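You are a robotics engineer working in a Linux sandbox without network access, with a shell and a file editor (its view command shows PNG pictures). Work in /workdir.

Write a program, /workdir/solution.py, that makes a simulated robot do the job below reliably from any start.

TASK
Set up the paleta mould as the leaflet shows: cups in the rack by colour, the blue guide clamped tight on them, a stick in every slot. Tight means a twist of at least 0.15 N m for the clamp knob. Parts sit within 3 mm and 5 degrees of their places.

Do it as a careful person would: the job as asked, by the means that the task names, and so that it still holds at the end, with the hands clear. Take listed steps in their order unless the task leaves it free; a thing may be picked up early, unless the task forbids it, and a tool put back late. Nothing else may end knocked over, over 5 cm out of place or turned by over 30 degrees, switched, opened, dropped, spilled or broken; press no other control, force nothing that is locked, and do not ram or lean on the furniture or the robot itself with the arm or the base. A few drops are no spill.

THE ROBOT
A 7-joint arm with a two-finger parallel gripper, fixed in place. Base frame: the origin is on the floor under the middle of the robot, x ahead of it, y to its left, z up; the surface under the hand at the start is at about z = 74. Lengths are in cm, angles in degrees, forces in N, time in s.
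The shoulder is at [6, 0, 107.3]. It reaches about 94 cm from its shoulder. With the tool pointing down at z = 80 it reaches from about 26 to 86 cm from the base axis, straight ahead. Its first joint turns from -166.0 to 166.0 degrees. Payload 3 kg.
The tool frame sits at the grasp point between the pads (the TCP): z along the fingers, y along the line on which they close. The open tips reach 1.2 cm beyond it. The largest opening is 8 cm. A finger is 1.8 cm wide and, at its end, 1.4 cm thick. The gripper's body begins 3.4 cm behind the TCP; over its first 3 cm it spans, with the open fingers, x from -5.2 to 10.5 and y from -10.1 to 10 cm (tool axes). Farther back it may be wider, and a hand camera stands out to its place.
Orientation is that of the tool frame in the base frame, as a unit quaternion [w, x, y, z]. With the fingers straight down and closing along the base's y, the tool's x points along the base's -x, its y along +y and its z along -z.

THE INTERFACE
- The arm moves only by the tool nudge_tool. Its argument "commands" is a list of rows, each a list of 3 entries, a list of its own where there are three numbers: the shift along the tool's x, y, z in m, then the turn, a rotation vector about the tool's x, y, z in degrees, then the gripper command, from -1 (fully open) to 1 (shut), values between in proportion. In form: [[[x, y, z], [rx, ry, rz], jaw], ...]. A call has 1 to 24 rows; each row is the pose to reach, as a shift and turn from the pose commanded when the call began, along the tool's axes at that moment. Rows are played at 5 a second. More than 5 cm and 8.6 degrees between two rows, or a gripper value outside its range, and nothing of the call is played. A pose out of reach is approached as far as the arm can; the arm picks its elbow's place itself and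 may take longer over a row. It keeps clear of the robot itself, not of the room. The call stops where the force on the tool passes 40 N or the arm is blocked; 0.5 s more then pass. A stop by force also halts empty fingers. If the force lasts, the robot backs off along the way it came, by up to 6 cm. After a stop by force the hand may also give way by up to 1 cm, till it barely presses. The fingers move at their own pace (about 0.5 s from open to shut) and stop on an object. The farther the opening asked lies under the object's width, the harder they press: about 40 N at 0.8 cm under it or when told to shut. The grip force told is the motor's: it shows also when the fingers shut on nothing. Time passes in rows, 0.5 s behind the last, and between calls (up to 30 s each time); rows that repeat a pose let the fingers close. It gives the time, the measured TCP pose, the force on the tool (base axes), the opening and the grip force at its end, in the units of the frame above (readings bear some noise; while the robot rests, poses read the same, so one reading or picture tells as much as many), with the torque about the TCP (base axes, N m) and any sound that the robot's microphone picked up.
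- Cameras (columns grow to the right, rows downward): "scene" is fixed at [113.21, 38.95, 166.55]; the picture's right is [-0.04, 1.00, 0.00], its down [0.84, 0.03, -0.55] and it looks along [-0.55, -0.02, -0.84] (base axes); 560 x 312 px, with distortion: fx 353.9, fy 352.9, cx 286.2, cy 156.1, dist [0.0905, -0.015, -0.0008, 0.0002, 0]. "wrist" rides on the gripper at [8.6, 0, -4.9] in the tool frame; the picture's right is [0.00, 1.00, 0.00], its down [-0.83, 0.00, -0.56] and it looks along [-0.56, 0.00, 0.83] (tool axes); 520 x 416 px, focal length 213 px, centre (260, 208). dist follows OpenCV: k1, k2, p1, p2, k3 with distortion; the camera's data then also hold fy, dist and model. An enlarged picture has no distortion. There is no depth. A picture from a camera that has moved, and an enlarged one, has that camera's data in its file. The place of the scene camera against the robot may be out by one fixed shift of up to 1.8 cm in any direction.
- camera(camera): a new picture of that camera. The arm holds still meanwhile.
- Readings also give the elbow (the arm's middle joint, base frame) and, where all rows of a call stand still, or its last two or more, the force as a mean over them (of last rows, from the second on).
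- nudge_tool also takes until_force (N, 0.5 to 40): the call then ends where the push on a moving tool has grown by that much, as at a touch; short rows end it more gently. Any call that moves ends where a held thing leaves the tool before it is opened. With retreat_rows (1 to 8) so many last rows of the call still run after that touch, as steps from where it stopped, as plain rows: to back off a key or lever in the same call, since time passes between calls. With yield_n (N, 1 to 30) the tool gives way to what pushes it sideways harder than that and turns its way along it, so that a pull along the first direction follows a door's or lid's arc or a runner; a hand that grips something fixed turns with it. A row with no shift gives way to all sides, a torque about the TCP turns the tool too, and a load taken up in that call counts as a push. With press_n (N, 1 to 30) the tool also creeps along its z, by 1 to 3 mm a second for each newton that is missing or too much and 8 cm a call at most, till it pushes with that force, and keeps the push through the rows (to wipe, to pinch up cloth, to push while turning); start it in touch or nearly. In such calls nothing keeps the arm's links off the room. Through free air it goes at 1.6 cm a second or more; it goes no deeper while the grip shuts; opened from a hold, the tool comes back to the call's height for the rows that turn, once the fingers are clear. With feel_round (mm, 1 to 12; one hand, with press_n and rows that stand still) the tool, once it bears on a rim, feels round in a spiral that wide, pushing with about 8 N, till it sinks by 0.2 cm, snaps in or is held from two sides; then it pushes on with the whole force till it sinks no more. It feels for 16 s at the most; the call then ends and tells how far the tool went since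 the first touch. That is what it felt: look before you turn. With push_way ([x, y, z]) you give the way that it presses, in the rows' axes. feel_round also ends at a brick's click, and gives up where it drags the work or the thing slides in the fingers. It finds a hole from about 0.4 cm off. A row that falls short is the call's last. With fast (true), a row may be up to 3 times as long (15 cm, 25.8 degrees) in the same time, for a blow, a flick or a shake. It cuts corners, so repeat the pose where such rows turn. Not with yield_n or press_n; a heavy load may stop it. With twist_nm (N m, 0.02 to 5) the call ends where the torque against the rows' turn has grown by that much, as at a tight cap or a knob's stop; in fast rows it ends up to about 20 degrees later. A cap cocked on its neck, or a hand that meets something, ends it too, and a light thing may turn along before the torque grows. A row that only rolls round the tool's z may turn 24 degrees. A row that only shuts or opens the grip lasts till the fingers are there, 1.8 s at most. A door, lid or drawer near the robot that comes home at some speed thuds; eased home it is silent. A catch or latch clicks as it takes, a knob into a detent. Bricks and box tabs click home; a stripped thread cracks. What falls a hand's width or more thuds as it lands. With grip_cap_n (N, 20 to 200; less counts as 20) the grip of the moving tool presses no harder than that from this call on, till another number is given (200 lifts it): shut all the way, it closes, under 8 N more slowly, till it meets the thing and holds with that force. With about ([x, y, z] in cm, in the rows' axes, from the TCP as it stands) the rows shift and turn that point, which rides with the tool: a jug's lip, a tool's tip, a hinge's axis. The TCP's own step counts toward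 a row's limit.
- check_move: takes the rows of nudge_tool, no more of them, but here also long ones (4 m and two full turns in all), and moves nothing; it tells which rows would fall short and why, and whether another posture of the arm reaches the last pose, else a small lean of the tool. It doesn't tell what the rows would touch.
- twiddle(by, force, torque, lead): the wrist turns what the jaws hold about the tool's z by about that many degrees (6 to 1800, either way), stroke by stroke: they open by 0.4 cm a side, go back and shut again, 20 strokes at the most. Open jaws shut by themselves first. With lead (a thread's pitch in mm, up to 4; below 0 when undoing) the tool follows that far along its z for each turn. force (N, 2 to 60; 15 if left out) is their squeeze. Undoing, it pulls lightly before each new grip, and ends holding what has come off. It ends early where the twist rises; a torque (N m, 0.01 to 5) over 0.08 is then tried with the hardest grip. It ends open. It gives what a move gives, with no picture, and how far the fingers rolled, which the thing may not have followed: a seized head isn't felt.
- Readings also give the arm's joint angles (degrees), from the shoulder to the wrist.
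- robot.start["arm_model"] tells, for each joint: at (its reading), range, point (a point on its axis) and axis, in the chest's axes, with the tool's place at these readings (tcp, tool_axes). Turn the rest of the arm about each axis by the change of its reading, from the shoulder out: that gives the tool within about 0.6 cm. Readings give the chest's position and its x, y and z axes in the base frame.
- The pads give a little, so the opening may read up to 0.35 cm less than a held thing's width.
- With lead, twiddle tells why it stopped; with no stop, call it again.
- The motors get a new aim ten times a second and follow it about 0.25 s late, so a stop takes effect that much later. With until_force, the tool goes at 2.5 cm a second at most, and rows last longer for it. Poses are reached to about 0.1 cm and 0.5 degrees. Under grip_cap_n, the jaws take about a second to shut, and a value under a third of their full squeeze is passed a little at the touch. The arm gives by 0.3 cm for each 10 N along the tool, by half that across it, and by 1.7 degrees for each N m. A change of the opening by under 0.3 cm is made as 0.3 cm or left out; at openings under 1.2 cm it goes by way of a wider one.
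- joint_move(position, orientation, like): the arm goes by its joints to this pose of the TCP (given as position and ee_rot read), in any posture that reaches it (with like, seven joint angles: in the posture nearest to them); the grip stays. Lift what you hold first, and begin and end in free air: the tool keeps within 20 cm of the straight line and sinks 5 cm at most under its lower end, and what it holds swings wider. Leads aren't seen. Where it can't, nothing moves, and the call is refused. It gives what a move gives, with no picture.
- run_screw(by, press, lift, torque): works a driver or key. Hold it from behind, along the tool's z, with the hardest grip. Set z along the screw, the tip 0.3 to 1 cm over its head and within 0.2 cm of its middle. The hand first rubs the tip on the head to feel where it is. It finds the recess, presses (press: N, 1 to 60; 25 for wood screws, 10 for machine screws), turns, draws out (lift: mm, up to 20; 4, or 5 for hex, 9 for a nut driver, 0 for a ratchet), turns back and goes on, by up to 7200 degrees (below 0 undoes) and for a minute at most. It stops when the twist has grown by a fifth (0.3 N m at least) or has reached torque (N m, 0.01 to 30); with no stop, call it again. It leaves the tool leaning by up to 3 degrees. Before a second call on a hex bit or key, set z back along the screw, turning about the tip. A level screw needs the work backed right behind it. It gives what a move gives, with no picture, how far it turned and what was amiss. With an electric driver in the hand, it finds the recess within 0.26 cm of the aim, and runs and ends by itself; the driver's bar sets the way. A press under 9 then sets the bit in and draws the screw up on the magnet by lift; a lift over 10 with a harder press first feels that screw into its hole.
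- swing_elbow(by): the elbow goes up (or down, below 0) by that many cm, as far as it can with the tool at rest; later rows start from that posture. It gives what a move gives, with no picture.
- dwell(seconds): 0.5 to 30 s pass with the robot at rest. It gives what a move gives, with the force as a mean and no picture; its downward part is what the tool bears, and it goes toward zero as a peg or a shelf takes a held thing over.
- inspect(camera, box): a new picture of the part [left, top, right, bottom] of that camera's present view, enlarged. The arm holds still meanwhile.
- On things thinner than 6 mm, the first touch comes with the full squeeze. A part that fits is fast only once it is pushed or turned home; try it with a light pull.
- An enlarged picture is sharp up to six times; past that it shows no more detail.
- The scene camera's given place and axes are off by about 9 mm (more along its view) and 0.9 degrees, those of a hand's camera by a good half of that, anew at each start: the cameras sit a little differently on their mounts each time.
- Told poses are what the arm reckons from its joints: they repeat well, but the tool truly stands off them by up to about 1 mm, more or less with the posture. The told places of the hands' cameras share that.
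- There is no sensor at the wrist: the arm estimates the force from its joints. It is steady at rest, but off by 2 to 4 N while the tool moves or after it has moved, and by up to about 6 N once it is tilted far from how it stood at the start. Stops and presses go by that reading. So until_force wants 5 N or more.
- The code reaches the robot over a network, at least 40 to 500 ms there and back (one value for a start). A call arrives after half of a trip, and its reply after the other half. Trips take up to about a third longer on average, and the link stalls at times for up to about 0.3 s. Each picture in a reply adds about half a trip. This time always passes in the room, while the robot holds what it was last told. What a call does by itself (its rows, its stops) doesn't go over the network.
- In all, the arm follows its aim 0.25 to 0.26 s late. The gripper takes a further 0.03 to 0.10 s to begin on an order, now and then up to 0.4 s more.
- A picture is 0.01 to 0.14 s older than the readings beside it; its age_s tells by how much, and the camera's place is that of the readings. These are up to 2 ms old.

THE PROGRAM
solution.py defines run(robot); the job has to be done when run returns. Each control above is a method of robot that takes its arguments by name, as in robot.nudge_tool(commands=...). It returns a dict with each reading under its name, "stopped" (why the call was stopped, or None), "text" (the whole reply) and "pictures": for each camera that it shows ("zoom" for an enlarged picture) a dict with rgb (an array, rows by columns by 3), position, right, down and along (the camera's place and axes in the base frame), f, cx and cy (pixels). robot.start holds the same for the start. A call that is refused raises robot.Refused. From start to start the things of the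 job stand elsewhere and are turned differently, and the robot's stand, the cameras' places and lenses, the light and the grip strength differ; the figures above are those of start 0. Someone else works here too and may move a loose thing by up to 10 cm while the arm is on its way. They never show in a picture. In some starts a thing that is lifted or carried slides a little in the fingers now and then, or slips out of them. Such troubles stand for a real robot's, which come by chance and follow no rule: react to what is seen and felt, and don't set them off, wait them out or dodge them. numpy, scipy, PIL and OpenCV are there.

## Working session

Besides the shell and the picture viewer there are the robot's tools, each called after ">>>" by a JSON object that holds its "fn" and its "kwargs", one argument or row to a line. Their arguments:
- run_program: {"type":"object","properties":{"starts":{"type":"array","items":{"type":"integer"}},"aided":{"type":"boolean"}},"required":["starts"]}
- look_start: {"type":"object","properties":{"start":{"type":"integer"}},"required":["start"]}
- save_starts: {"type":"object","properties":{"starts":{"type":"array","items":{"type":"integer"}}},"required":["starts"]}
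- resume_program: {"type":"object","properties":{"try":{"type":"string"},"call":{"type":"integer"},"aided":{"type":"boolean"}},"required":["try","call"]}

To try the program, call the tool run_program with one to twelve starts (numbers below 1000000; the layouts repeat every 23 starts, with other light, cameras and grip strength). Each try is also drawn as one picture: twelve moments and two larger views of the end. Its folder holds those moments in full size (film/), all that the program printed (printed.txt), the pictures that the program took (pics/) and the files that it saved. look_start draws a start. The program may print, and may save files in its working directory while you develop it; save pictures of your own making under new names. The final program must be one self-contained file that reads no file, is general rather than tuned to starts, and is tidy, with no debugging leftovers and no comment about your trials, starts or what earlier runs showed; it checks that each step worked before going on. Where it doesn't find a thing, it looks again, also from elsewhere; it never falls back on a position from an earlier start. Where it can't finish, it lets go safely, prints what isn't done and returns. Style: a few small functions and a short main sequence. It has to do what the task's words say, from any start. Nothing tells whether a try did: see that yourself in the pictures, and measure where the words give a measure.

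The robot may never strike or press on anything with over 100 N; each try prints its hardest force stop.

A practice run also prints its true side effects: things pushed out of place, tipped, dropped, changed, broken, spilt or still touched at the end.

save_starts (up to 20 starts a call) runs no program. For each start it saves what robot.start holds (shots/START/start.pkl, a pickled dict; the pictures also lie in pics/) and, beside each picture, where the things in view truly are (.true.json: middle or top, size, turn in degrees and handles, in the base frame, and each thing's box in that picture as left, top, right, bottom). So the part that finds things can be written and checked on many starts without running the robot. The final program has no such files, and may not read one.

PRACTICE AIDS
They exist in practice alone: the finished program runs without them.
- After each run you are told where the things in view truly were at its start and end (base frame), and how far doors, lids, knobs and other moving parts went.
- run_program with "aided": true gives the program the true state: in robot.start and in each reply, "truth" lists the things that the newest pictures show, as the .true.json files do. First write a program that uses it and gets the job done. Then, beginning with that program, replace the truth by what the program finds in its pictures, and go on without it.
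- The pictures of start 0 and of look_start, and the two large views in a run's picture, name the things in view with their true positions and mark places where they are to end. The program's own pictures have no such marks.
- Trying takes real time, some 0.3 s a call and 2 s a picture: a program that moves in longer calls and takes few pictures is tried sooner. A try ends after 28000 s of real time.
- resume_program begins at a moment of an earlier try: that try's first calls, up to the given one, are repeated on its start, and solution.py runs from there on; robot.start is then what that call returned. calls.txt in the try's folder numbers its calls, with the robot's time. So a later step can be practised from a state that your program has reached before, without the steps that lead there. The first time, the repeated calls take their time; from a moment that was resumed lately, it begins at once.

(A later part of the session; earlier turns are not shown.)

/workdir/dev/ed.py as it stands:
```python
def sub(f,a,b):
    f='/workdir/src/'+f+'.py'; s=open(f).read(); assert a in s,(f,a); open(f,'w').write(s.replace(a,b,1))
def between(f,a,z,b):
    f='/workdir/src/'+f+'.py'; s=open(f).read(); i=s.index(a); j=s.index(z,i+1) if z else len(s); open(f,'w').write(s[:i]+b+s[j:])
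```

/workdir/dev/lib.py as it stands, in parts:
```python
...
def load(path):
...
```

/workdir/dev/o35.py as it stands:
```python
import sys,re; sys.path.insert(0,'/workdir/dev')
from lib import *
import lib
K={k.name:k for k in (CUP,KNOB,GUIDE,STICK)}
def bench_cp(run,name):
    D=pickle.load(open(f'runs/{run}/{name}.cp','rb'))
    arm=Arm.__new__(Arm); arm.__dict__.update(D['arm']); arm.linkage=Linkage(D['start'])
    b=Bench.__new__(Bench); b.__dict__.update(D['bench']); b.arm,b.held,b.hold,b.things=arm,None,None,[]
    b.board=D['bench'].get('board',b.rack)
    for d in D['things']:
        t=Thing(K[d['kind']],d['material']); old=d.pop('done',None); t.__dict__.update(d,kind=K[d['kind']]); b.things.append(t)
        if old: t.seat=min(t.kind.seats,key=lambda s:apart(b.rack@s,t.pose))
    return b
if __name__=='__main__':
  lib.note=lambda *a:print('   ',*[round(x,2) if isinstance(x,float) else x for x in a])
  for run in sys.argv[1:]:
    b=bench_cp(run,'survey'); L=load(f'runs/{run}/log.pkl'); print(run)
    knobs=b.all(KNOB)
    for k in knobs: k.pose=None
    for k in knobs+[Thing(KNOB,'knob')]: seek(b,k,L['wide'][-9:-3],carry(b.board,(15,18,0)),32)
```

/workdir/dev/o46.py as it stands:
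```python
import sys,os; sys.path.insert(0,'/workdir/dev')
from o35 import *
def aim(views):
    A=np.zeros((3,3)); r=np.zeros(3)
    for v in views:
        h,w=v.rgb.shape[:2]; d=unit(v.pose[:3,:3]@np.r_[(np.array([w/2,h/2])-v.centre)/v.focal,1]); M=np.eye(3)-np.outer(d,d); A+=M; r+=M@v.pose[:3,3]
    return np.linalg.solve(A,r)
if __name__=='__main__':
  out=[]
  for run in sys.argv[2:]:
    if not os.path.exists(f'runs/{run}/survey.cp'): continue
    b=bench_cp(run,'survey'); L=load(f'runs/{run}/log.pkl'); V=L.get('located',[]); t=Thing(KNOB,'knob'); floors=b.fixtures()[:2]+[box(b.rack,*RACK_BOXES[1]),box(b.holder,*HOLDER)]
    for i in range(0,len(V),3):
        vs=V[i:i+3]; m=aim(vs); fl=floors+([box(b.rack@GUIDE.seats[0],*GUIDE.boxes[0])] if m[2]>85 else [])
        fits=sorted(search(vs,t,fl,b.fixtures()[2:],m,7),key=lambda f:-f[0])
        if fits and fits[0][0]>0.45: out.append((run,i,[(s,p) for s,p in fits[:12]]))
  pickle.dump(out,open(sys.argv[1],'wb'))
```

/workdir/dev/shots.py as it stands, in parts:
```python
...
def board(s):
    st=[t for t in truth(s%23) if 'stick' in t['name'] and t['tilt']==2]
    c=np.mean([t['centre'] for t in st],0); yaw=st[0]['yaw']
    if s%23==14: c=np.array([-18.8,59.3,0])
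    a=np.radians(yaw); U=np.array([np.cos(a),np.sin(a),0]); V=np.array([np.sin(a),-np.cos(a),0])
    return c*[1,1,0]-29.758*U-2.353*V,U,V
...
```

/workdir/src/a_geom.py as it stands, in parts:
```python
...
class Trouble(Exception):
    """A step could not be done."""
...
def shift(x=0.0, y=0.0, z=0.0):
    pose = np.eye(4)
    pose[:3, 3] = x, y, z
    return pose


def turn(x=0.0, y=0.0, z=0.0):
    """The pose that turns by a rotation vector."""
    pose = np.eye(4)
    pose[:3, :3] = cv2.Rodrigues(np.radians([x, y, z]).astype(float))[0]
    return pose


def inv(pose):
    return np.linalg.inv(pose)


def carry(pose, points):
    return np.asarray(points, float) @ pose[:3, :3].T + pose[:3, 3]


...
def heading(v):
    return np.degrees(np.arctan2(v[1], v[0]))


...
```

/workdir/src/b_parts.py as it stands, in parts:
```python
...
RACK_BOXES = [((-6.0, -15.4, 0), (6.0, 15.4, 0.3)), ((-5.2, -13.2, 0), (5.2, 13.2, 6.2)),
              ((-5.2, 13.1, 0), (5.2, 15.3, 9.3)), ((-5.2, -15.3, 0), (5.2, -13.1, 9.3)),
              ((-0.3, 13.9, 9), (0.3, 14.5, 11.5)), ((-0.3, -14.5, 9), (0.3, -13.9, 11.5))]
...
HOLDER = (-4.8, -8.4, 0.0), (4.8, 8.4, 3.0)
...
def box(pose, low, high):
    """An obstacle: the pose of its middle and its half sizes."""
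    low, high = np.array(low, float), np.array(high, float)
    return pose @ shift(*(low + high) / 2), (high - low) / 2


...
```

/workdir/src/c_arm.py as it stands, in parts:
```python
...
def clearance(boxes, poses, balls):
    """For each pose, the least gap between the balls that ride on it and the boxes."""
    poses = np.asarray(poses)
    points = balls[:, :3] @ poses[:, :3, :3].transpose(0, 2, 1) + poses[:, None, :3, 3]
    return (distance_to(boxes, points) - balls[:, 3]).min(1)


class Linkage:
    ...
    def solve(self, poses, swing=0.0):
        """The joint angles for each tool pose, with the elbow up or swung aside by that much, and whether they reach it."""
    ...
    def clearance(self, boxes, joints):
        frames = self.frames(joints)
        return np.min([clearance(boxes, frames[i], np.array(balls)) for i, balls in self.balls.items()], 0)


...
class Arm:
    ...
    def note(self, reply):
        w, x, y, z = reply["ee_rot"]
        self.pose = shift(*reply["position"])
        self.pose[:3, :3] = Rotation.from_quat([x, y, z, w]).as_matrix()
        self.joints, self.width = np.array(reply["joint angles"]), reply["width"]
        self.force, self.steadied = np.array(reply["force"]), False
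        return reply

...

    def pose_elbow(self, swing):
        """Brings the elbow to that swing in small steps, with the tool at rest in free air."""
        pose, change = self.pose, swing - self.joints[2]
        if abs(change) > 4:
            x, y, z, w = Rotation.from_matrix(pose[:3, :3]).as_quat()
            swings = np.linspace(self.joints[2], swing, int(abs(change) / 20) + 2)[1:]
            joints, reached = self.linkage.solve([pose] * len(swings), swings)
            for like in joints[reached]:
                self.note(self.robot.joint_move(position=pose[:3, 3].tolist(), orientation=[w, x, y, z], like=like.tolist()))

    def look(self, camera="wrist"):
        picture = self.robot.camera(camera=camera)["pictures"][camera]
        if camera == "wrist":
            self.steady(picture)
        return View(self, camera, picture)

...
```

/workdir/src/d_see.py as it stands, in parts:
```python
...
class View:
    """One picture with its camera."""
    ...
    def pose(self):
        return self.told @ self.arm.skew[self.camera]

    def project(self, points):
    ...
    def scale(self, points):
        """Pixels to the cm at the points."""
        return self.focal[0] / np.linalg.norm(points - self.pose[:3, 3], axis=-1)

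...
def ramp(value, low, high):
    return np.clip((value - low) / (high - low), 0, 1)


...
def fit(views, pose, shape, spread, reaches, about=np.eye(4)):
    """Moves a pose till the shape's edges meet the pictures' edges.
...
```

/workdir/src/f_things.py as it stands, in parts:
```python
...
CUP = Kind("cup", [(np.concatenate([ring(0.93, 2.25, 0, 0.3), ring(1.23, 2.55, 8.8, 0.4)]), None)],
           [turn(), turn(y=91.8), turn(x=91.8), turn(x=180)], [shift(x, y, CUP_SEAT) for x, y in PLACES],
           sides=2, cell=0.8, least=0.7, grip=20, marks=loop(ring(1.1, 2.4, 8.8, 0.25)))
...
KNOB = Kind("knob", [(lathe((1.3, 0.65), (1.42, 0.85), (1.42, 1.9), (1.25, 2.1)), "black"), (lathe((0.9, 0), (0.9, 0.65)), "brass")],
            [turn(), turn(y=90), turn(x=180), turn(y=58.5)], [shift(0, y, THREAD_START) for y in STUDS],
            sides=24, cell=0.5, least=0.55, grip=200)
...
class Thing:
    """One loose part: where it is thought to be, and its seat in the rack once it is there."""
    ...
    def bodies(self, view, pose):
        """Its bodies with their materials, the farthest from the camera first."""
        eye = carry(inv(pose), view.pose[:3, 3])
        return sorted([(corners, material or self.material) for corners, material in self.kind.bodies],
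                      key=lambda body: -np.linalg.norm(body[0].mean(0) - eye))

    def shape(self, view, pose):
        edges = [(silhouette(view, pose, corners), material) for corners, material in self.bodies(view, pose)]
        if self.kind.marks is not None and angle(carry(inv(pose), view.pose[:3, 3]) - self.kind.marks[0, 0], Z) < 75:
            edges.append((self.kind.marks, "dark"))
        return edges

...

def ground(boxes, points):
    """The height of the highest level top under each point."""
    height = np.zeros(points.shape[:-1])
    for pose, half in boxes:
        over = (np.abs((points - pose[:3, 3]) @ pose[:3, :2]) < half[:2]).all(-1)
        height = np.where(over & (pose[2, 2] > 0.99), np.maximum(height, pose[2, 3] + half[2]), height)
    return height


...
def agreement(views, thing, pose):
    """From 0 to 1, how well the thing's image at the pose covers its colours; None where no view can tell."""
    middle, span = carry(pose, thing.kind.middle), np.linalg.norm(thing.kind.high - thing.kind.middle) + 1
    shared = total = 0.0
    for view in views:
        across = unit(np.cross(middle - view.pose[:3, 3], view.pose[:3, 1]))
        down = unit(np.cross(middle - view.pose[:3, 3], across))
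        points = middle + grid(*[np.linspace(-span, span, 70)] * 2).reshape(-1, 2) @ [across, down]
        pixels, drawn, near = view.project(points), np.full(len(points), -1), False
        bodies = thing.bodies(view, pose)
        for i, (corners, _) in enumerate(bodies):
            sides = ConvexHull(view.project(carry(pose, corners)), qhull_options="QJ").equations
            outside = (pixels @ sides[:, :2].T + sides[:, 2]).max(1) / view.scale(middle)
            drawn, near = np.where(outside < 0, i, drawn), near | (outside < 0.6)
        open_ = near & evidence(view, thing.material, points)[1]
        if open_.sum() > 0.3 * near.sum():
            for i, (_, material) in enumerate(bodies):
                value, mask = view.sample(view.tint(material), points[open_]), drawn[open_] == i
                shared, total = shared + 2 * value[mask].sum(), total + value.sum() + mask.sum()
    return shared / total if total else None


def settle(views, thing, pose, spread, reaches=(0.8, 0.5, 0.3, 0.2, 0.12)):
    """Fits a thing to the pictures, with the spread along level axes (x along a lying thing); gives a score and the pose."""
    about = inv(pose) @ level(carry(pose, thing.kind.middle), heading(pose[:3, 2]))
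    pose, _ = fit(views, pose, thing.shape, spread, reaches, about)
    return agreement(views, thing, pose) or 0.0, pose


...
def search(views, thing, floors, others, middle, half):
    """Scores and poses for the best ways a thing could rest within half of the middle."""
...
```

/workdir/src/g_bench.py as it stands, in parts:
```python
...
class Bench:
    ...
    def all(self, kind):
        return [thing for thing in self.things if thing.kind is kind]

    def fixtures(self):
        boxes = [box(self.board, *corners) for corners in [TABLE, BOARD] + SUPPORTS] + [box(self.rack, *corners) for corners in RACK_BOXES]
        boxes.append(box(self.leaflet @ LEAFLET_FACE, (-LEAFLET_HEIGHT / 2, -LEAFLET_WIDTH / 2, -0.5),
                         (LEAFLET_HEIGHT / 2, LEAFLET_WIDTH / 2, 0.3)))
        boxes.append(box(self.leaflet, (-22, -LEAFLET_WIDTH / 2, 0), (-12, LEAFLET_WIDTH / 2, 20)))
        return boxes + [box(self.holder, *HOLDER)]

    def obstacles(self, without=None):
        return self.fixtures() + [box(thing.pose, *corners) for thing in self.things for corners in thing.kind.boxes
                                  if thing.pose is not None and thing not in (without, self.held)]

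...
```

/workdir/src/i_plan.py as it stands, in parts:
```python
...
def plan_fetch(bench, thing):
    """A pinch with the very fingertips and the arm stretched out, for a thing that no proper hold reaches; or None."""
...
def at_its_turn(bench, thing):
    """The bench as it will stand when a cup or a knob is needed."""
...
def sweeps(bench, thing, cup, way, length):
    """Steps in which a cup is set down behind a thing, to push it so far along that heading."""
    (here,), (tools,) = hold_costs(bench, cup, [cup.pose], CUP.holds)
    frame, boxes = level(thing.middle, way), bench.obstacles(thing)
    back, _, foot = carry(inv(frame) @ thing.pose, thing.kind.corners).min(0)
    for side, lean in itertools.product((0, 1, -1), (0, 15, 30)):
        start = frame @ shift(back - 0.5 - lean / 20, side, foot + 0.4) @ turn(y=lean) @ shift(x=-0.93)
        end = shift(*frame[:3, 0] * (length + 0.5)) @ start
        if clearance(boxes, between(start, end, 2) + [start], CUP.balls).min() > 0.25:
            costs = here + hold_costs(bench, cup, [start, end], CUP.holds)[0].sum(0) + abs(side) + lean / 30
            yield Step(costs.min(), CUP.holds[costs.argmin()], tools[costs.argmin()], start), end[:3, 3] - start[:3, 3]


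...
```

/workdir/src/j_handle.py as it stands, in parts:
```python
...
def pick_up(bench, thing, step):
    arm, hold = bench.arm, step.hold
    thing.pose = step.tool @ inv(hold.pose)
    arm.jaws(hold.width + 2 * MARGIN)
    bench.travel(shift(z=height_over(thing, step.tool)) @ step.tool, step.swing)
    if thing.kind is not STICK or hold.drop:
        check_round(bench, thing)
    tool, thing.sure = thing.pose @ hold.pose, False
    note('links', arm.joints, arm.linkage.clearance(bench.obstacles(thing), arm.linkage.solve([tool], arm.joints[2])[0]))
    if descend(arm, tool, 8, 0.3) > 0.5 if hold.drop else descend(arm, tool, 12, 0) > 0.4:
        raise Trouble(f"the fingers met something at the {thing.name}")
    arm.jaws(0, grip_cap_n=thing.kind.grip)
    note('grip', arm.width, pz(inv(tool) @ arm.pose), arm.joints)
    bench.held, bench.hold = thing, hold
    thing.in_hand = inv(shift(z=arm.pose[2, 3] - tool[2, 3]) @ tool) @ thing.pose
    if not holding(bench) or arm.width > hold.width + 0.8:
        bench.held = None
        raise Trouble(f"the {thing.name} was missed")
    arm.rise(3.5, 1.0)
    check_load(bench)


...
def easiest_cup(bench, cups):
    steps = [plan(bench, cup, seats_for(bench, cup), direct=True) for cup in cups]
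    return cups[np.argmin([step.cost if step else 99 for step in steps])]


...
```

View /workdir/v/a.png

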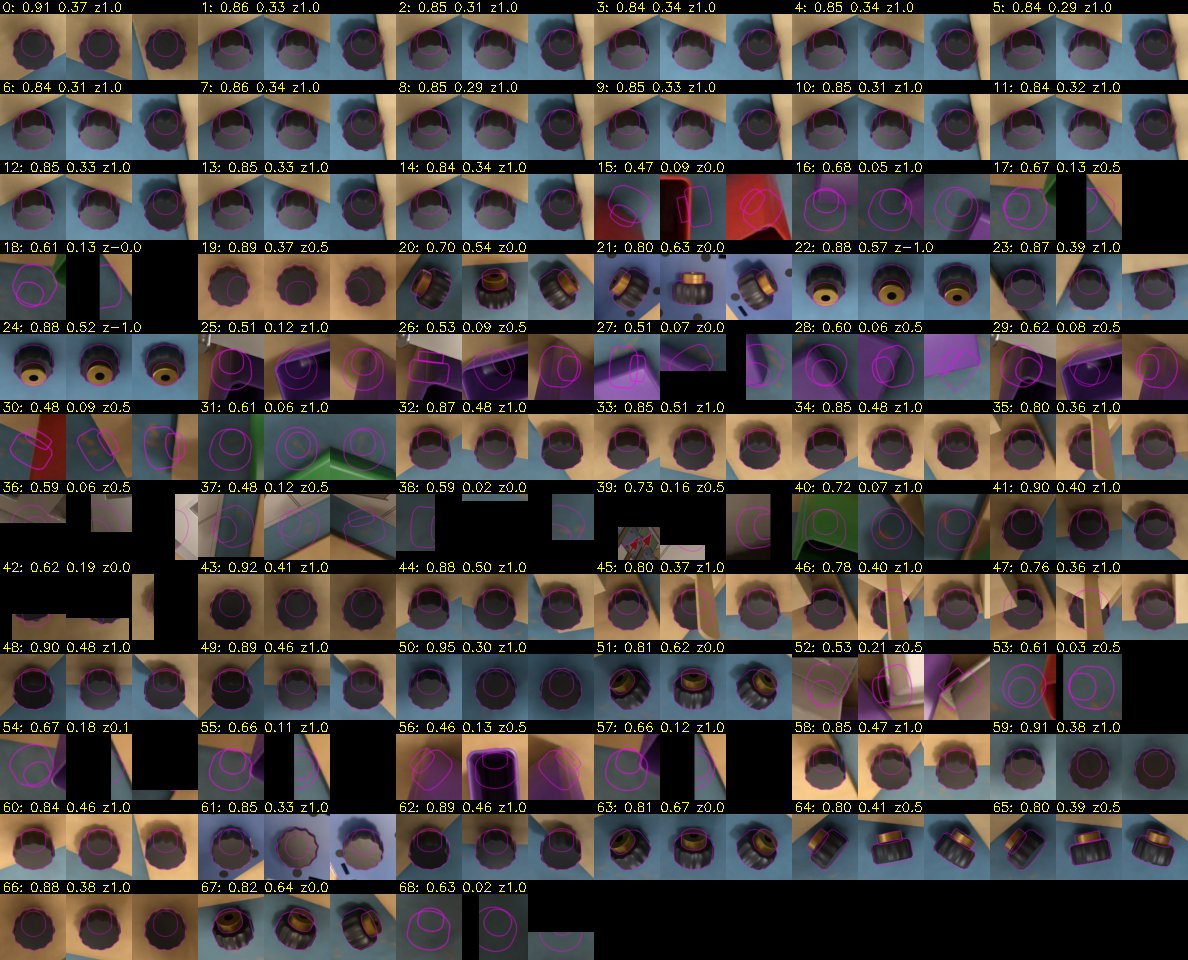

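```bash
cd /workdir && python3 - <<'E'
import sys; sys.path.insert(0,'dev')
from ed import *
sub('f_things','''        if self.kind.marks is not None and''','''        if self.kind is KNOB:
            (far, material), (near, _) = edges
            edges[0] = far[beyond(view.project(carry(pose, near[:, 0])), view.project(carry(pose, far.mean(1)))) > 0], material
        if self.kind.marks is not None and''')
sub('f_things','''            sides = ConvexHull(view.project(carry(pose, corners)), qhull_options="QJ").equations
            outside = (pixels @ sides[:, :2].T + sides[:, 2]).max(1) / view.scale(middle)
''','''            outside = beyond(view.project(carry(pose, corners)), pixels) / view.scale(middle)
''')
sub('f_things','''def ground(''','''def beyond(corners, pixels):
    """How far the pixels lie outside the convex hull of the corners."""
    sides = ConvexHull(corners, qhull_options="QJ").equations
    return (pixels @ sides[:, :2].T + sides[:, 2]).max(1)


def ground(''')
E
cat > dev/o48.py <<'E'
from o46 import *
t=Thing(KNOB,'knob')
if sys.argv[1]=='close':
  class A: pass
  for n,(run,i,fits,ds,gain,skew) in enumerate(pickle.load(open('v/knobset.pkl','rb'))):
    if 2<=n<=14: continue
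    a=A(); a.gain,a.skew=gain,skew; vs=[]
    for d in ds: v=View.__new__(View); v.__dict__.update(d); v.arm=a; vs.append(v)
    p,share=fit(vs,fits[0][1],t.shape,(0.3,0.3,0.03,0,0,3),(0.3,0.2,0.12)); print('%d:%.2f/%.2f'%(n,agreement(vs,t,p) or 0,share),end=' ')
else:
  for run in sys.argv[2:]:
    b=bench_cp(run,'survey'); L=load(f'runs/{run}/log.pkl'); vs=L['wide'][-9:-3]; floors=b.fixtures()[:2]+[box(b.rack,*RACK_BOXES[1]),box(b.holder,*HOLDER)]
    for k in b.all(KNOB): k.pose=None
    fits=sorted(search(vs,t,floors,b.obstacles()[2:],carry(b.board,(15,18,0)),32),key=lambda f:-f[0]); seen=[]; s=''
    for sc,p in fits:
        m=carry(inv(b.board)@p,KNOB.middle)
        if all(np.linalg.norm(m-q)>2.5 for q in seen): seen.append(m); s+=' (%d,%d) %.2f/%.2f'%(m[0],m[1],sc,fit(vs,p,t.shape,[0.01]*6,[0.12])[1])
    print(run,s)
E
(python3 dev/o48.py close > v/m0.txt 2>&1;  python3 dev/o48.py wide 032_start21 032_start2 032_start8 028_start12 >> v/m0.txt 2>&1) & python3 dev/o48.py wide 028_start14 028_start20 029_start0 029_start13 029_start18 029_start9 029_start21 > v/m4.txt 2>&1; wait; cat v/m0.txt v/m4.txt
```

```text
0:0.91/0.41 1:0.86/0.36 15:0.47/0.09 16:0.68/0.05 17:0.67/0.15 18:0.67/0.14 19:0.89/0.37 20:0.70/0.57 21:0.80/0.63 22:0.88/0.55 23:0.87/0.48 24:0.88/0.52 25:0.49/0.15 26:0.54/0.10 27:0.51/0.07 28:0.59/0.07 29:0.62/0.09 30:0.48/0.09 31:0.61/0.07 32:0.87/0.54 33:0.85/0.58 34:0.85/0.58 35:0.80/0.43 36:0.59/0.07 37:0.48/0.13 38:0.60/0.01 39:0.73/0.18 40:0.72/0.09 41:0.90/0.47 42:0.00/0.21 43:0.92/0.49 44:0.88/0.58 45:0.80/0.42 46:0.78/0.46 47:0.76/0.45 48:0.90/0.54 49:0.89/0.54 50:0.95/0.37 51:0.81/0.65 52:0.60/0.20 53:0.60/0.05 54:0.73/0.19 55:0.66/0.14 56:0.46/0.13 57:0.67/0.11 58:0.85/0.55 59:0.91/0.45 60:0.84/0.53 61:0.85/0.41 62:0.89/0.50 63:0.81/0.64 64:0.80/0.36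 65:0.80/0.40 66:0.88/0.46 67:0.81/0.66 68:0.64/0.03 032_start21  (10,38) 0.75/0.85 (23,26) 0.61/0.60 (15,-22) 0.29/0.11
032_start2  (17,21) 0.73/0.91 (24,35) 0.68/0.76
032_start8  (21,-2) 0.82/0.91 (25,8) 0.66/0.68 (17,-22) 0.29/0.15
028_start12  (19,19) 0.80/0.97 (23,25) 0.72/0.57
028_start14  (16,19) 0.77/0.65 (23,-6) 0.61/0.63
028_start20  (15,41) 0.87/0.79 (25,26) 0.71/0.71 (14,-22) 0.21/0.14
029_start0  (18,32) 0.76/0.93 (23,7) 0.68/0.83
029_start13  (20,12) 0.81/0.95 (18,21) 0.80/0.88
029_start18  (20,-5) 0.83/0.94 (20,36) 0.81/0.93
029_start9  (12,39) 0.74/0.77 (19,31) 0.74/0.60 (12,-20) 0.30/0.15
029_start21  (10,38) 0.75/0.84 (23,26) 0.63/0.64 (15,-22) 0.29/0.13
```

```bash
cd /workdir && python3 - <<'E'
import sys; sys.path.insert(0,'dev')
from ed import *
sub('f_things','''    pose, _ = fit(views, pose, thing.shape, spread, reaches, about)
    return agreement(views, thing, pose) or 0.0, pose''','''    pose, share = fit(views, pose, thing.shape, spread, reaches, about)
    crisp = 0.4 + 0.6 * ramp(share, 0.15, 0.32) if thing.kind is KNOB else 1.0
    return crisp * (agreement(views, thing, pose) or 0.0), pose''')
sub('f_things','''gives a score and the pose."""
    about''','''gives a score and the pose.

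    Shadows have a knob's colour, so a knob also has to show its edges.
    """
    about''')
import pickle
L=pickle.load(open('runs/032_start8/log.pkl','rb'))
for j in L['joints']:
    if 113<j[0]<127 or 61<j[0]<68: print(j[0],j[1][:5],j[2],j[3],j[4])
import collections
print(collections.Counter(j[1] for j in L['joints']))
E
```

```text
62 nudge 134.4 [59.63, 61.02, 90.44] [46.4, 56.5, 1.7, 58.1, 7.4, 56.3, -44.2]
63 nudge 135.3 [59.64, 61.04, 91.41] [46.3, 55.8, 1.7, 58.0, 7.3, 57.2, -44.1]
64 nudge 138.6 [76.13, 20.63, 91.58] [38.8, 39.7, -25.8, 91.8, 15.7, 41.5, 18.6]
65 joint 139.8 [76.09, 20.62, 91.56] [27.7, 37.1, -12.4, 92.3, 3.1, 40.4, 25.8]
66 joint 140.9 [76.11, 20.62, 91.62] [17.3, 36.5, -0.2, 92.1, -8.0, 40.8, 32.3]
67 nudge 141.8 [76.12, 20.64, 87.49] [17.5, 40.3, -0.6, 92.3, -8.2, 36.8, 32.8]
115 nudge 225.7 [61.87, 59.27, 90.47] [43.5, 61.2, 2.0, 48.7, 9.8, 64.5, -66.5]
116 nudge 226.8 [61.87, 59.27, 92.36] [43.5, 60.0, 2.1, 48.1, 9.5, 66.3, -66.2]
117 nudge 230.8 [58.82, 68.36, 92.46] [45.9, 58.1, 11.0, 60.3, -20.2, 34.7, -162.2]
118 joint 231.9 [58.86, 68.38, 92.48] [54.4, 57.5, -2.9, 60.6, -2.6, 33.5, -170.1]
119 joint 233.0 [58.87, 68.39, 92.49] [60.7, 58.3, -13.1, 60.5, 10.5, 33.8, -176.1]
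120 joint 234.2 [58.82, 68.42, 92.46] [68.0, 60.9, -25.8, 59.5, 26.4, 36.0, -183.0]
121 nudge 235.9 [58.9, 68.32, 80.39] [65.6, 74.1, -23.2, 52.9, 28.4, 28.1, -183.0]
124 nudge 237.1 [59.23, 69.07, 80.1] [63.1, 77.1, -21.3, 46.4, 27.3, 30.8, -186.3]
125 nudge 240.4 [59.22, 69.38, 79.91] [62.3, 77.8, -19.8, 45.4, 26.5, 30.0, -186.2]
126 nudge 241.5 [59.24, 69.39, 83.95] [63.2, 71.6, -19.6, 50.9, 25.7, 30.6, -186.7]
Counter({'nudge_tool': 58, 'joint_move': 29})
```

```bash
cd /workdir && python3 - <<'E'
import sys; sys.path.insert(0,'dev')
from ed import *
between('c_arm','    def pose_elbow','    def look','''    def pose_elbow(self, swing, slack=5):
        """Brings the elbow to that swing in small steps, with the tool at rest in free air."""
        pose = self.pose
        x, y, z, w = Rotation.from_matrix(pose[:3, :3]).as_quat()
        for _ in range(7):
            change = swing - self.joints[2]
            (like,), (reached,) = self.linkage.solve([pose], self.joints[2] + np.clip(1.1 * change, -22, 22))
            if abs(change) < slack or not reached:
                return
            self.note(self.robot.joint_move(position=pose[:3, 3].tolist(), orientation=[w, x, y, z], like=like.tolist()))

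''')
sub('j_handle','''    note('links', arm.joints, arm.linkage.clearance(bench.obstacles(thing), arm.linkage.solve([tool], arm.joints[2])[0]))
''','''    if step.swing:
        arm.pose_elbow(step.swing, 2)
    room = arm.linkage.clearance(bench.obstacles(thing), arm.linkage.solve([tool], arm.joints[2])[0])[0]
    note('links', arm.joints, room)
    if room < 0.7:
        raise Trouble(f"the arm has no room at the {thing.name}")
''')
E
cat > dev/o49.py <<'E'
from o42 import *
from o39 import show
b=bench_cp('032_start2','gather'); t=b.all(KNOB)[1]; print(carry(inv(b.board),t.middle)); cup=easiest_cup(b,b.all(CUP))
moved,boxes,later=copy.copy(t),b.obstacles(t),at_its_turn(b,t); later.things.remove(t)
for way in (-84,-90,-96,-108,84,96,180):
  s=''
  for length in (2,3.5,6,9,13,18):
    w=heading(b.board[:3,0])+way; moved.pose=shift(*carry(turn(z=w),length*X))@t.pose
    c=clearance(boxes,shift(z=0.3)@np.array(between(t.pose,moved.pose,1)),KNOB.balls).min()
    if c>-0.1:
        st=plan_fetch(later,moved); sw=[p.cost for p,_ in sweeps(b,t,cup,w,length)]
        s+=' | %g: %s sweeps %d %.1f'%(length,st and round(st.cost,1),len(sw),min(sw,default=99))
  print(way,s)
E
python3 dev/o49.py
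```

```text
[24.04 35.12  0.1 ]
-84  | 2: None sweeps 3 inf | 3.5: None sweeps 3 inf | 6: None sweeps 3 inf | 9: 4.5 sweeps 3 inf | 13: 2.9 sweeps 3 inf | 18: 2.5 sweeps 3 inf
-90  | 2: None sweeps 3 inf | 3.5: None sweeps 3 inf | 6: 5.2 sweeps 3 inf | 9: 3.0 sweeps 3 inf | 13: 2.6 sweeps 3 inf | 18: 2.1 sweeps 3 inf
-96  | 2: None sweeps 3 inf | 3.5: None sweeps 3 inf | 6: 4.9 sweeps 3 inf | 9: 2.9 sweeps 2 inf
-108  | 2: None sweeps 5 inf | 3.5: 5.1 sweeps 3 inf
84  | 2: None sweeps 3 4.3 | 3.5: None sweeps 3 inf | 6: None sweeps 3 inf | 9: None sweeps 3 inf | 13: None sweeps 3 inf | 18: None sweeps 3 inf
96  | 2: None sweeps 3 4.1 | 3.5: None sweeps 3 4.3 | 6: None sweeps 3 inf | 9: None sweeps 3 inf | 13: None sweeps 3 inf | 18: None sweeps 3 inf
180 
```

```bash
cd /workdir && python3 - <<'E'
import sys; sys.path.insert(0,'dev')
from ed import *
between('i_plan','    for side, lean in itertools.product((0, 1, -1)','        end = ','''    for side, (heel, lean) in itertools.product((0, 1, -1), ((0, 0), (0, 15), (0, 30), (15, 0), (-15, 0), (25, 0), (-25, 0))):
        start = frame @ shift(back - 0.5 - lean / 20, side, foot + 0.4 + abs(heel) / 27) @ turn(heel, lean) @ shift(x=CUP.bodies[0][0][:16, 0].min())
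''')
sub('i_plan','shift(x=CUP.bodies[0][0][:16, 0].min())','shift(x=-0.9)')
sub('i_plan','+ abs(side) + lean / 30','+ abs(side) + (abs(heel) + lean) / 30')
E
python3 dev/o49.py | head -3; dev/mk t9
```

```text
[24.04 35.12  0.1 ]
-84  | 2: None sweeps 9 2.7 | 3.5: None sweeps 9 2.7 | 6: None sweeps 9 2.6 | 9: 4.5 sweeps 9 2.6 | 13: 2.9 sweeps 9 2.6 | 18: 2.5 sweeps 9 2.6
-90  | 2: None sweeps 9 3.2 | 3.5: None sweeps 9 3.1 | 6: 5.2 sweeps 9 3.0 | 9: 3.0 sweeps 9 3.0 | 13: 2.6 sweeps 9 3.0 | 18: 2.1 sweeps 9 3.0
```

>>> {"fn": "run_program", "kwargs": {
  "starts": [8,2,21]
}}

```text
start 8: the program ran to its end; ended at 534 s after 227 calls; force stops 0; side effects: none; picture: runs/033_start8/film.png
truly, at the start (base frame, cm): red paleta cup middle [68.1, 27.4, 79.6], turned 138.0 degrees; paleta stick middle [35.2, 67.1, 80.9], turned 135.0 degrees; red paleta cup middle [79.1, 33.1, 79.6], turned -165.0 degrees; paleta stick middle [31.0, 62.8, 80.9], turned 135.0 degrees; yellow paleta cup middle [62.6, 29.8, 79.6], turned -127.0 degrees; paleta stick middle [32.3, 70.0, 80.9], turned 135.0 degrees; yellow paleta cup middle [73.6, 43.1, 79.6], turned 84.0 degrees; paleta stick middle [28.0, 65.8, 80.9], turned 135.0 degrees; green paleta cup middle [80.9, 40.7, 79.6], turned -11.0 degrees; paleta stick middle [29.3, 73.0, 80.9], turned 135.0 degrees; green paleta cup middle [66.0, 19.8, 79.6], turned -178.0 degrees; paleta stick middle [25.1, 68.8, 80.9], turned 135.0 degrees; purple paleta cup middle [70.5, 33.4, 79.6], turned 74.0 degrees; paleta stick middle [26.3, 76.0, 80.9], turned 135.0 degrees; purple paleta cup middle [76.4, 20.8, 79.6], turned 79.0 degrees; paleta stick middle [22.1, 71.7, 80.9], turned 135.0 degrees
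truly, at the end (base frame, cm): red paleta cup middle [68.1, 27.4, 79.6], turned 138.0 degrees; paleta stick middle [35.2, 67.1, 80.9], turned 135.0 degrees; red paleta cup middle [79.1, 33.1, 79.6], turned -165.0 degrees; paleta stick middle [31.0, 62.8, 80.9], turned 135.0 degrees; yellow paleta cup middle [62.6, 29.8, 79.6], turned -127.0 degrees; paleta stick middle [32.3, 70.0, 80.9], turned 135.0 degrees; yellow paleta cup middle [73.6, 43.1, 79.6], turned 84.0 degrees; paleta stick middle [28.0, 65.8, 80.9], turned 135.0 degrees; green paleta cup middle [80.9, 40.7, 79.6], turned -11.0 degrees; paleta stick middle [29.3, 73.0, 80.9], turned 135.0 degrees; green paleta cup middle [66.0, 19.8, 79.6], turned -178.0 degrees; paleta stick middle [25.1, 68.8, 80.9], turned 135.0 degrees; purple paleta cup middle [70.5, 33.4, 79.6], turned 74.0 degrees; paleta stick middle [26.3, 76.0, 80.9], turned 135.0 degrees; purple paleta cup middle [76.1, 20.8, 79.6], turned 81.0 degrees; paleta stick middle [22.1, 71.7, 80.9], turned 135.0 degrees
EXC Trouble('no clear way for the arm')

start 2: the program ran to its end; ended at 314 s after 161 calls; force stops 0; side effects: none; picture: runs/033_start2/film.png
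truly, at the start (base frame, cm): red paleta cup middle [66.5, 19.2, 79.6], turned -148.0 degrees; paleta stick middle [35.2, 60.0, 80.9], turned 135.0 degrees; red paleta cup middle [89.7, 13.4, 76.4], turned -49.0 degrees; paleta stick middle [31.0, 55.8, 80.9], turned 135.0 degrees; yellow paleta cup middle [59.0, 20.6, 79.6], turned 2.0 degrees; paleta stick middle [32.3, 63.0, 80.9], turned 135.0 degrees; yellow paleta cup middle [79.2, 34.8, 79.6], turned -57.0 degrees; paleta stick middle [28.0, 58.7, 80.9], turned 135.0 degrees; green paleta cup middle [81.6, 23.6, 79.6], turned 139.0 degrees; paleta stick middle [29.3, 65.9, 80.9], turned 135.0 degrees; green paleta cup middle [73.5, 10.1, 79.6], turned -84.0 degrees; paleta stick middle [25.1, 61.7, 80.9], turned 135.0 degrees; purple paleta cup middle [68.5, 29.8, 79.6], turned -158.0 degrees; paleta stick middle [26.3, 68.9, 80.9], turned 135.0 degrees; purple paleta cup middle [78.6, 16.5, 79.6], turned 64.0 degrees; paleta stick middle [22.1, 64.7, 80.9], turned 135.0 degrees
truly, at the end (base frame, cm): red paleta cup middle [66.5, 19.2, 79.6], turned -148.0 degrees; paleta stick middle [35.2, 60.0, 80.9], turned 135.0 degrees; red paleta cup middle [89.7, 13.4, 76.4], turned -49.0 degrees; paleta stick middle [31.0, 55.8, 80.9], turned 135.0 degrees; yellow paleta cup middle [59.0, 20.6, 79.6], turned 2.0 degrees; paleta stick middle [32.3, 63.0, 80.9], turned 135.0 degrees; yellow paleta cup middle [79.2, 34.8, 79.6], turned -57.0 degrees; paleta stick middle [28.0, 58.7, 80.9], turned 135.0 degrees; green paleta cup middle [81.6, 23.6, 79.6], turned 139.0 degrees; paleta stick middle [29.3, 65.9, 80.9], turned 135.0 degrees; green paleta cup middle [73.5, 10.0, 79.6], turned -80.0 degrees; paleta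 stick middle [25.1, 61.7, 80.9], turned 135.0 degrees; purple paleta cup middle [68.5, 29.8, 79.6], turned -158.0 degrees; paleta stick middle [26.3, 68.9, 80.9], turned 135.0 degrees; purple paleta cup middle [78.6, 16.5, 79.6], turned 64.0 degrees; paleta stick middle [22.1, 64.7, 80.9], turned 135.0 degrees

start 21: the program ran to its end; ended at 673 s after 394 calls; force stops 0; side effects: none; picture: runs/033_start21/film.png
truly, at the start (base frame, cm): red paleta cup middle [62.7, 25.0, 79.6], turned -150.0 degrees; paleta stick middle [31.7, 63.5, 80.9], turned 135.0 degrees; red paleta cup middle [84.5, 26.6, 79.6], turned -156.0 degrees; paleta stick middle [27.5, 59.3, 80.9], turned 135.0 degrees; yellow paleta cup middle [54.8, 22.8, 79.6], turned 91.0 degrees; paleta stick middle [28.8, 66.5, 80.9], turned 135.0 degrees; yellow paleta cup middle [68.7, 37.8, 79.6], turned -101.0 degrees; paleta stick middle [24.5, 62.3, 80.9], turned 135.0 degrees; green paleta cup middle [73.8, 31.2, 79.6], turned 137.0 degrees; paleta stick middle [25.8, 69.5, 80.9], turned 135.0 degrees; green paleta cup middle [66.5, 11.4, 79.6], turned 22.0 degrees; paleta stick middle [21.5, 65.2, 80.9], turned 135.0 degrees; purple paleta cup middle [60.8, 31.8, 79.6], turned 135.0 degrees; paleta stick middle [22.8, 72.4, 80.9], turned 135.0 degrees; purple paleta cup middle [74.5, 23.2, 79.6], turned 49.0 degrees; paleta stick middle [18.6, 68.2, 80.9], turned 135.0 degrees
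truly, at the end (base frame, cm): red paleta cup middle [62.7, 25.0, 79.6], turned -150.0 degrees; paleta stick middle [31.7, 63.5, 80.9], turned 135.0 degrees; red paleta cup middle [84.5, 26.6, 79.6], turned -156.0 degrees; paleta stick middle [27.5, 59.3, 80.9], turned 135.0 degrees; yellow paleta cup middle [54.8, 22.8, 79.6], turned 91.0 degrees; paleta stick middle [28.8, 66.5, 80.9], turned 135.0 degrees; yellow paleta cup middle [68.7, 37.8, 79.6], turned -101.0 degrees; paleta stick middle [24.5, 62.3, 80.9], turned 135.0 degrees; green paleta cup middle [0.7, 58.3, 78.4], turned 94.0 degrees; paleta stick middle [25.8, 69.5, 80.9], turned 135.0 degrees; green paleta cup middle [66.5, 11.4, 79.6], turned 22.0 degrees; paleta stick middle [21.5, 65.2, 80.9], turned 135.0 degrees; purple paleta cup middle [60.8, 31.8, 79.6], turned 135.0 degrees; paleta stick middle [22.8, 72.4, 80.9], turned 135.0 degrees; purple paleta cup middle [74.5, 23.2, 79.6], turned 49.0 degrees; paleta stick middle [18.6, 68.2, 80.9], turned 135.0 degrees
```

```bash
cd /workdir && cat > dev/sh.sh <<'E'
#!/bin/sh
# sh.sh RUN FROM TO [exclude pattern]
awk -v a=$2 -v b=$3 '{n=$1; gsub(/[][]/,"",n); if ($1 ~ /^\[[0-9]+\]$/) c=n+0; if (c>=a && c<=b) print}' /workdir/runs/$1/out.txt | grep -vE "${4:-zzzz}" | sed 's/  */ /g; s/array//g; s/np.float64//g; s/\[ /[/g; s/\. / /g' | cut -c1-${W:-150}
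E
chmod +x dev/sh.sh; dev/sh.sh 033_start8 100 160 "lower|load"; echo; dev/sh.sh 033_start2 60 999 "lower|load"; echo; dev/sh.sh 033_start21 50 999 "lower|load|links|grip" | head -48
```

```text
[113] seek knob 7 0.81 [22.98 7.78 -0.49 -9.46 57.97 16.89]
[113] FAR knob [22.97 7.71 -0.49 -9.45 57.97 16.87] inf inf None
[113] RAKE knob 2.28 [22.97 7.71 -0.49 -9.45 57.97 16.87] [25.64 5.63 0.07 -17.08 -23.51 106.05] [-1.24 3.8 0 ]
[120] hover purple cup 0.96 [-0.02 0.13 0.01 0 0 -0.24]
[120] links [15.4 45.4 1.4 80.2 -1.3 54.4 -64.3] 12.44
[123] grip 2.47 [-0.02 -0.04 0.02 0 0 0.42] [15.5 49.7 1.3 79.6 -1.4 50.7 -63.1]
[150] down 0.96 [0.07 0.03 0.01 0 0 0.08]

[64] hover green cup 0.97 [-0.05 -0.04 0.01 0 0 -2.37]
[64] links [7 36.5 1.7 95.7 -1 47.5 -89.6] 12.35
[67] grip 2.48 [-0.05 0.03 -0.03 0.16 0.01 -0.08] [7.4 41 1.3 95.3 -1.2 43.7 -86.9]
[94] down 0.97 [-0.06 -0.15 0.01 0 0 1.21]
[108] seek knob 7 0.8 [25.34 16.76 0.1 -5.16 89.89 5.16]
[108] FAR knob [25.27 17.01 0.1 -5.27 89.89 5.27] 2.6 2.6 (([-0.52, -0.02, 0.7 , 104.55, 4.45, 143.89]), (3.0), 0)
[115] hover knob 0.94 [-0 0 0.06 -1.27 -0 0 ]
[115] links [54 74.2 2.5 44.1 -3 43.8 -179.2] 2.27
[118] grip 2.64 [-0.05 -0.06 -0.03 0.14 0.07 -0.27] [54 84 3.3 32.4 -3.4 45.6 -180.9]
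[145] seek knob 7 0.9 [-19.07 44.62 0.13 98.02 44.94 -98.02]
[161] seek red 7 0.95 [11.22 -43.59 1.4 91.76 -3 -2.91]
[161] CHECKPOINT gather
[161] END cpu 65.96 MB 371

[58] seek knob 7 0.81 [22.9 25.49 0.1 -22.83 87.88 22.83]
[58] FAR knob [22.88 25.58 0.1 -22.83 87.88 22.83] 6.39 6.39 (([-1.3 , 0.1 , 0.53, -97.5 , 11.84, -144.56]), (3.0), -30)
[58] RAKE knob 2.24 [22.88 25.58 0.1 -22.83 87.88 22.83] [24.47 29.21 -0.36 12.21 -10.99 -83.48] [0.99 -9.45 0 ]
[64] hover green cup 0.95 [0.05 -0.02 -0.01 -0 -0 -1.43]
[78] TROUBLE the cup met something at the knob [22.5 28.99 8.08 -10.28 154.39 1.28] 2.46
[105] seek knob 7 0.81 [22.9 25.46 0.09 -23.52 87.75 23.52]
[105] FAR knob [22.88 25.55 0.09 -23.52 87.75 23.52] 6.24 6.24 (([-1.3 , 0.12, 0.51, -97.18, 12.93, -144.08]), (2.5), -30)
[117] seek green 7 0.98 [-20.17 41.74 -1.29 0 0 -39.05]
[117] RAKE knob 2.23 [22.88 25.55 0.09 -23.52 87.75 23.52] [24.47 29.2 -0.36 12.21 -10.99 -83.48] [0.99 -9.45 0 ]
[122] hover green cup 0.99 [-0 -0.01 -0.01 0 -0 0.12]
[136] TROUBLE the cup met something at the knob [22.52 28.83 8.01 -7.84 156.53 1.38] 2.46
[158] seek knob 7 0.81 [22.93 25.49 0.09 -23.51 87.75 23.51]
[158] FAR knob [22.91 25.59 0.09 -23.51 87.75 23.51] 6.18 6.18 (([-1.3 , 0.12, 0.51, -97.19, 12.9 , -144.09]), (2.5), -30)
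[171] seek green 7 0.98 [-20.17 41.72 -1.29 0 0 -40.7 ]
[171] RAKE knob 2.24 [22.91 25.59 0.09 -23.51 87.75 23.51] [24.49 29.23 -0.36 12.21 -10.99 -83.48] [0.99 -9.45 0 ]
[175] hover green cup 0.98 [-0 0 -0.01 0 -0 0.21]
[190] TROUBLE the cup met something at the knob [22.6 28.9 8.01 -7.77 155.17 2.5 ] 2.46
[217] seek knob 7 0.82 [22.92 25.47 0.09 -23.05 87.84 23.05]
[217] FAR knob [22.9 25.56 0.09 -23.05 87.84 23.05] 6.37 6.37 (([-1.3 , 0.11, 0.52, -97.4 , 12.2 , -144.4 ]), (3.0), -30)
[229] seek green 7 0.98 [-20.23 41.51 -1.28 0 0 -40.45]
[229] RAKE knob 2.24 [22.9 25.56 0.09 -23.05 87.84 23.05] [24.49 29.2 -0.36 12.21 -10.99 -83.48] [0.99 -9.45 0 ]
[233] hover green cup 0.98 [0.02 -0.03 -0.01 -0 0 0.21]
[248] TROUBLE the cup met something at the knob [22.55 28.9 8.04 -7.88 155.87 1.87] 2.46
[269] seek knob 7 0.81 [22.9 25.46 0.11 -22.88 87.87 22.88]
[269] FAR knob [22.88 25.56 0.11 -22.88 87.87 22.88] 6.31 6.31 (([-1.3 , 0.11, 0.52, -97.47, 11.94, -144.51]), (3.0), -30)
[281] seek green 7 0.98 [-20.24 41.77 -1.29 0 0 139.94]
[281] RAKE knob 2.23 [22.88 25.56 0.11 -22.88 87.87 22.88] [24.48 29.19 -0.34 12.21 -10.99 -83.48] [0.99 -9.45 0 ]
[286] hover green cup 0.99 [-0 0.04 -0 -0 -0 0.03]
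[318] down 0.99 [0.05 -0.16 -0.01 0 0 -0.64]
[332] seek knob 7 0.81 [23.59 17.23 0.08 -4.43 89.92 4.43]
[332] FAR knob [23.57 17.32 0.08 -4.43 89.92 4.43] 2.54 2.54 (([-0.52, -0.01, 0.74, 105.31, 1.78, 144.95]), (3.0), 0)
[339] hover knob 0.89 [0 -0.08 0.05 -0.42 -0 0 ]
[346] ! nudge_tool t=614.3 None {'out of reach, approached as far as the arm can': 'row 11 (row 11: the arm is stretched; short by 2.0 cm and 0.0 degr
[394] seek knob 7 0.79 [-19.12 24.07 0.13 7.74 89.76 -7.74]
[394] CHECKPOINT gather
[394] END cpu 137.27 MB 370
```

```bash
cd /workdir && W=210 dev/sh.sh 033_start21 66 78; W=230 dev/sh.sh 033_start21 339 380 | head -12; echo; W=170 dev/sh.sh 033_start8 150 185 | head -16
```

```text
[66] lower False [-0.08 0 -0 0.43 0.23 -0.08] [0.6 -1.2 0.3]
[67] grip 2.46 [-0.08 0 -0.01 0.43 0.23 -0.08] [21.6 55.7 1.2 67.6 11.2 61.8 -120.6]
[70] load green cup 0.97 0.8 [0.03 -0.02 0.15 0.03 -1.84 1.22] 2.46
[76] load green cup 0.98 0.68 [0 -0.03 0 -0.04 0.01 0.19] 2.46
[78] lower True [-0.37 0.03 -0.63 0.01 -0.11 -0.22] [1 0.5 0.4]
[78] TROUBLE the cup met something at the knob [22.5 28.99 8.08 -10.28 154.39 1.28] 2.46
[339] hover knob 0.89 [0 -0.08 0.05 -0.42 -0 0 ]
[339] links [59.4 71.1 -0.3 49.7 -3 41.4 -170.7] 1.55
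[341] lower False [-0.03 -0.01 0.02 -0.03 -0.04 0.26] [0.9 -0.4 0 ]
[342] grip 2.65 [-0.02 0 0.01 -0.03 -0.04 0.26] [59.2 78.9 0.1 41.7 -3.5 41.6 -170.6]
[345] load knob 0.98 0.58 [-0.05 0.01 0.16 -0.11 2.48 0.09] 2.65
[346] ! nudge_tool t=614.3 None {'out of reach, approached as far as the arm can': 'row 11 (row 11: the arm is stretched; short by 2.0 cm and 0.0 degrees)'} [49.4, 72.28, 108.5] [59.2, 59.7, 1.1, 28.6, -3.4, 73.9, -172.1] 2.65
[351] lower True [0.06 0.02 -0.25 -0.25 -0.25 -0.39] [1.4 0.9 0.6]

[150] down 0.96 [0.07 0.03 0.01 0 0 0.08]
[164] seek knob 7 0.84 [22.38 11.24 -0.48 -8.31 58.09 14.85]
[164] FAR knob [22.37 11.18 -0.48 -8.3 58.09 14.83] inf inf None
[164] RAKE knob 2.42 [22.37 11.18 -0.48 -8.3 58.09 14.83] [24.54 14.32 0.08 18.83 -20.91 -94.32] [-0.26 -2.49 0 ]
[171] hover purple cup 0.96 [-0.03 -0.01 0 0 0 0.04]
[171] links [15.6 45.5 1.2 79.9 -1.2 54.7 -64 ] 12.43
[173] lower False [0.03 -0.05 -0.04 -0.07 0.09 0.04] [-0.2 0.5 1.7]
[174] grip 2.47 [0.03 -0.06 -0.05 0.41 0.05 0.04] [15.5 49.5 1.3 80 -1.5 50.2 -63.8]
[177] load purple cup 0.97 0.6 [0 0.01 0.05 -0.49 0.21 0.03] 2.47
[182] load purple cup 0.98 0.55 [-0.02 0.03 -0.04 0.43 -0.39 -0.51] 2.47
[184] lower False [-0.02 0.1 0.14 -0.22 -0.24 -0.2 ] [0.6 1.9 3.6]
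```

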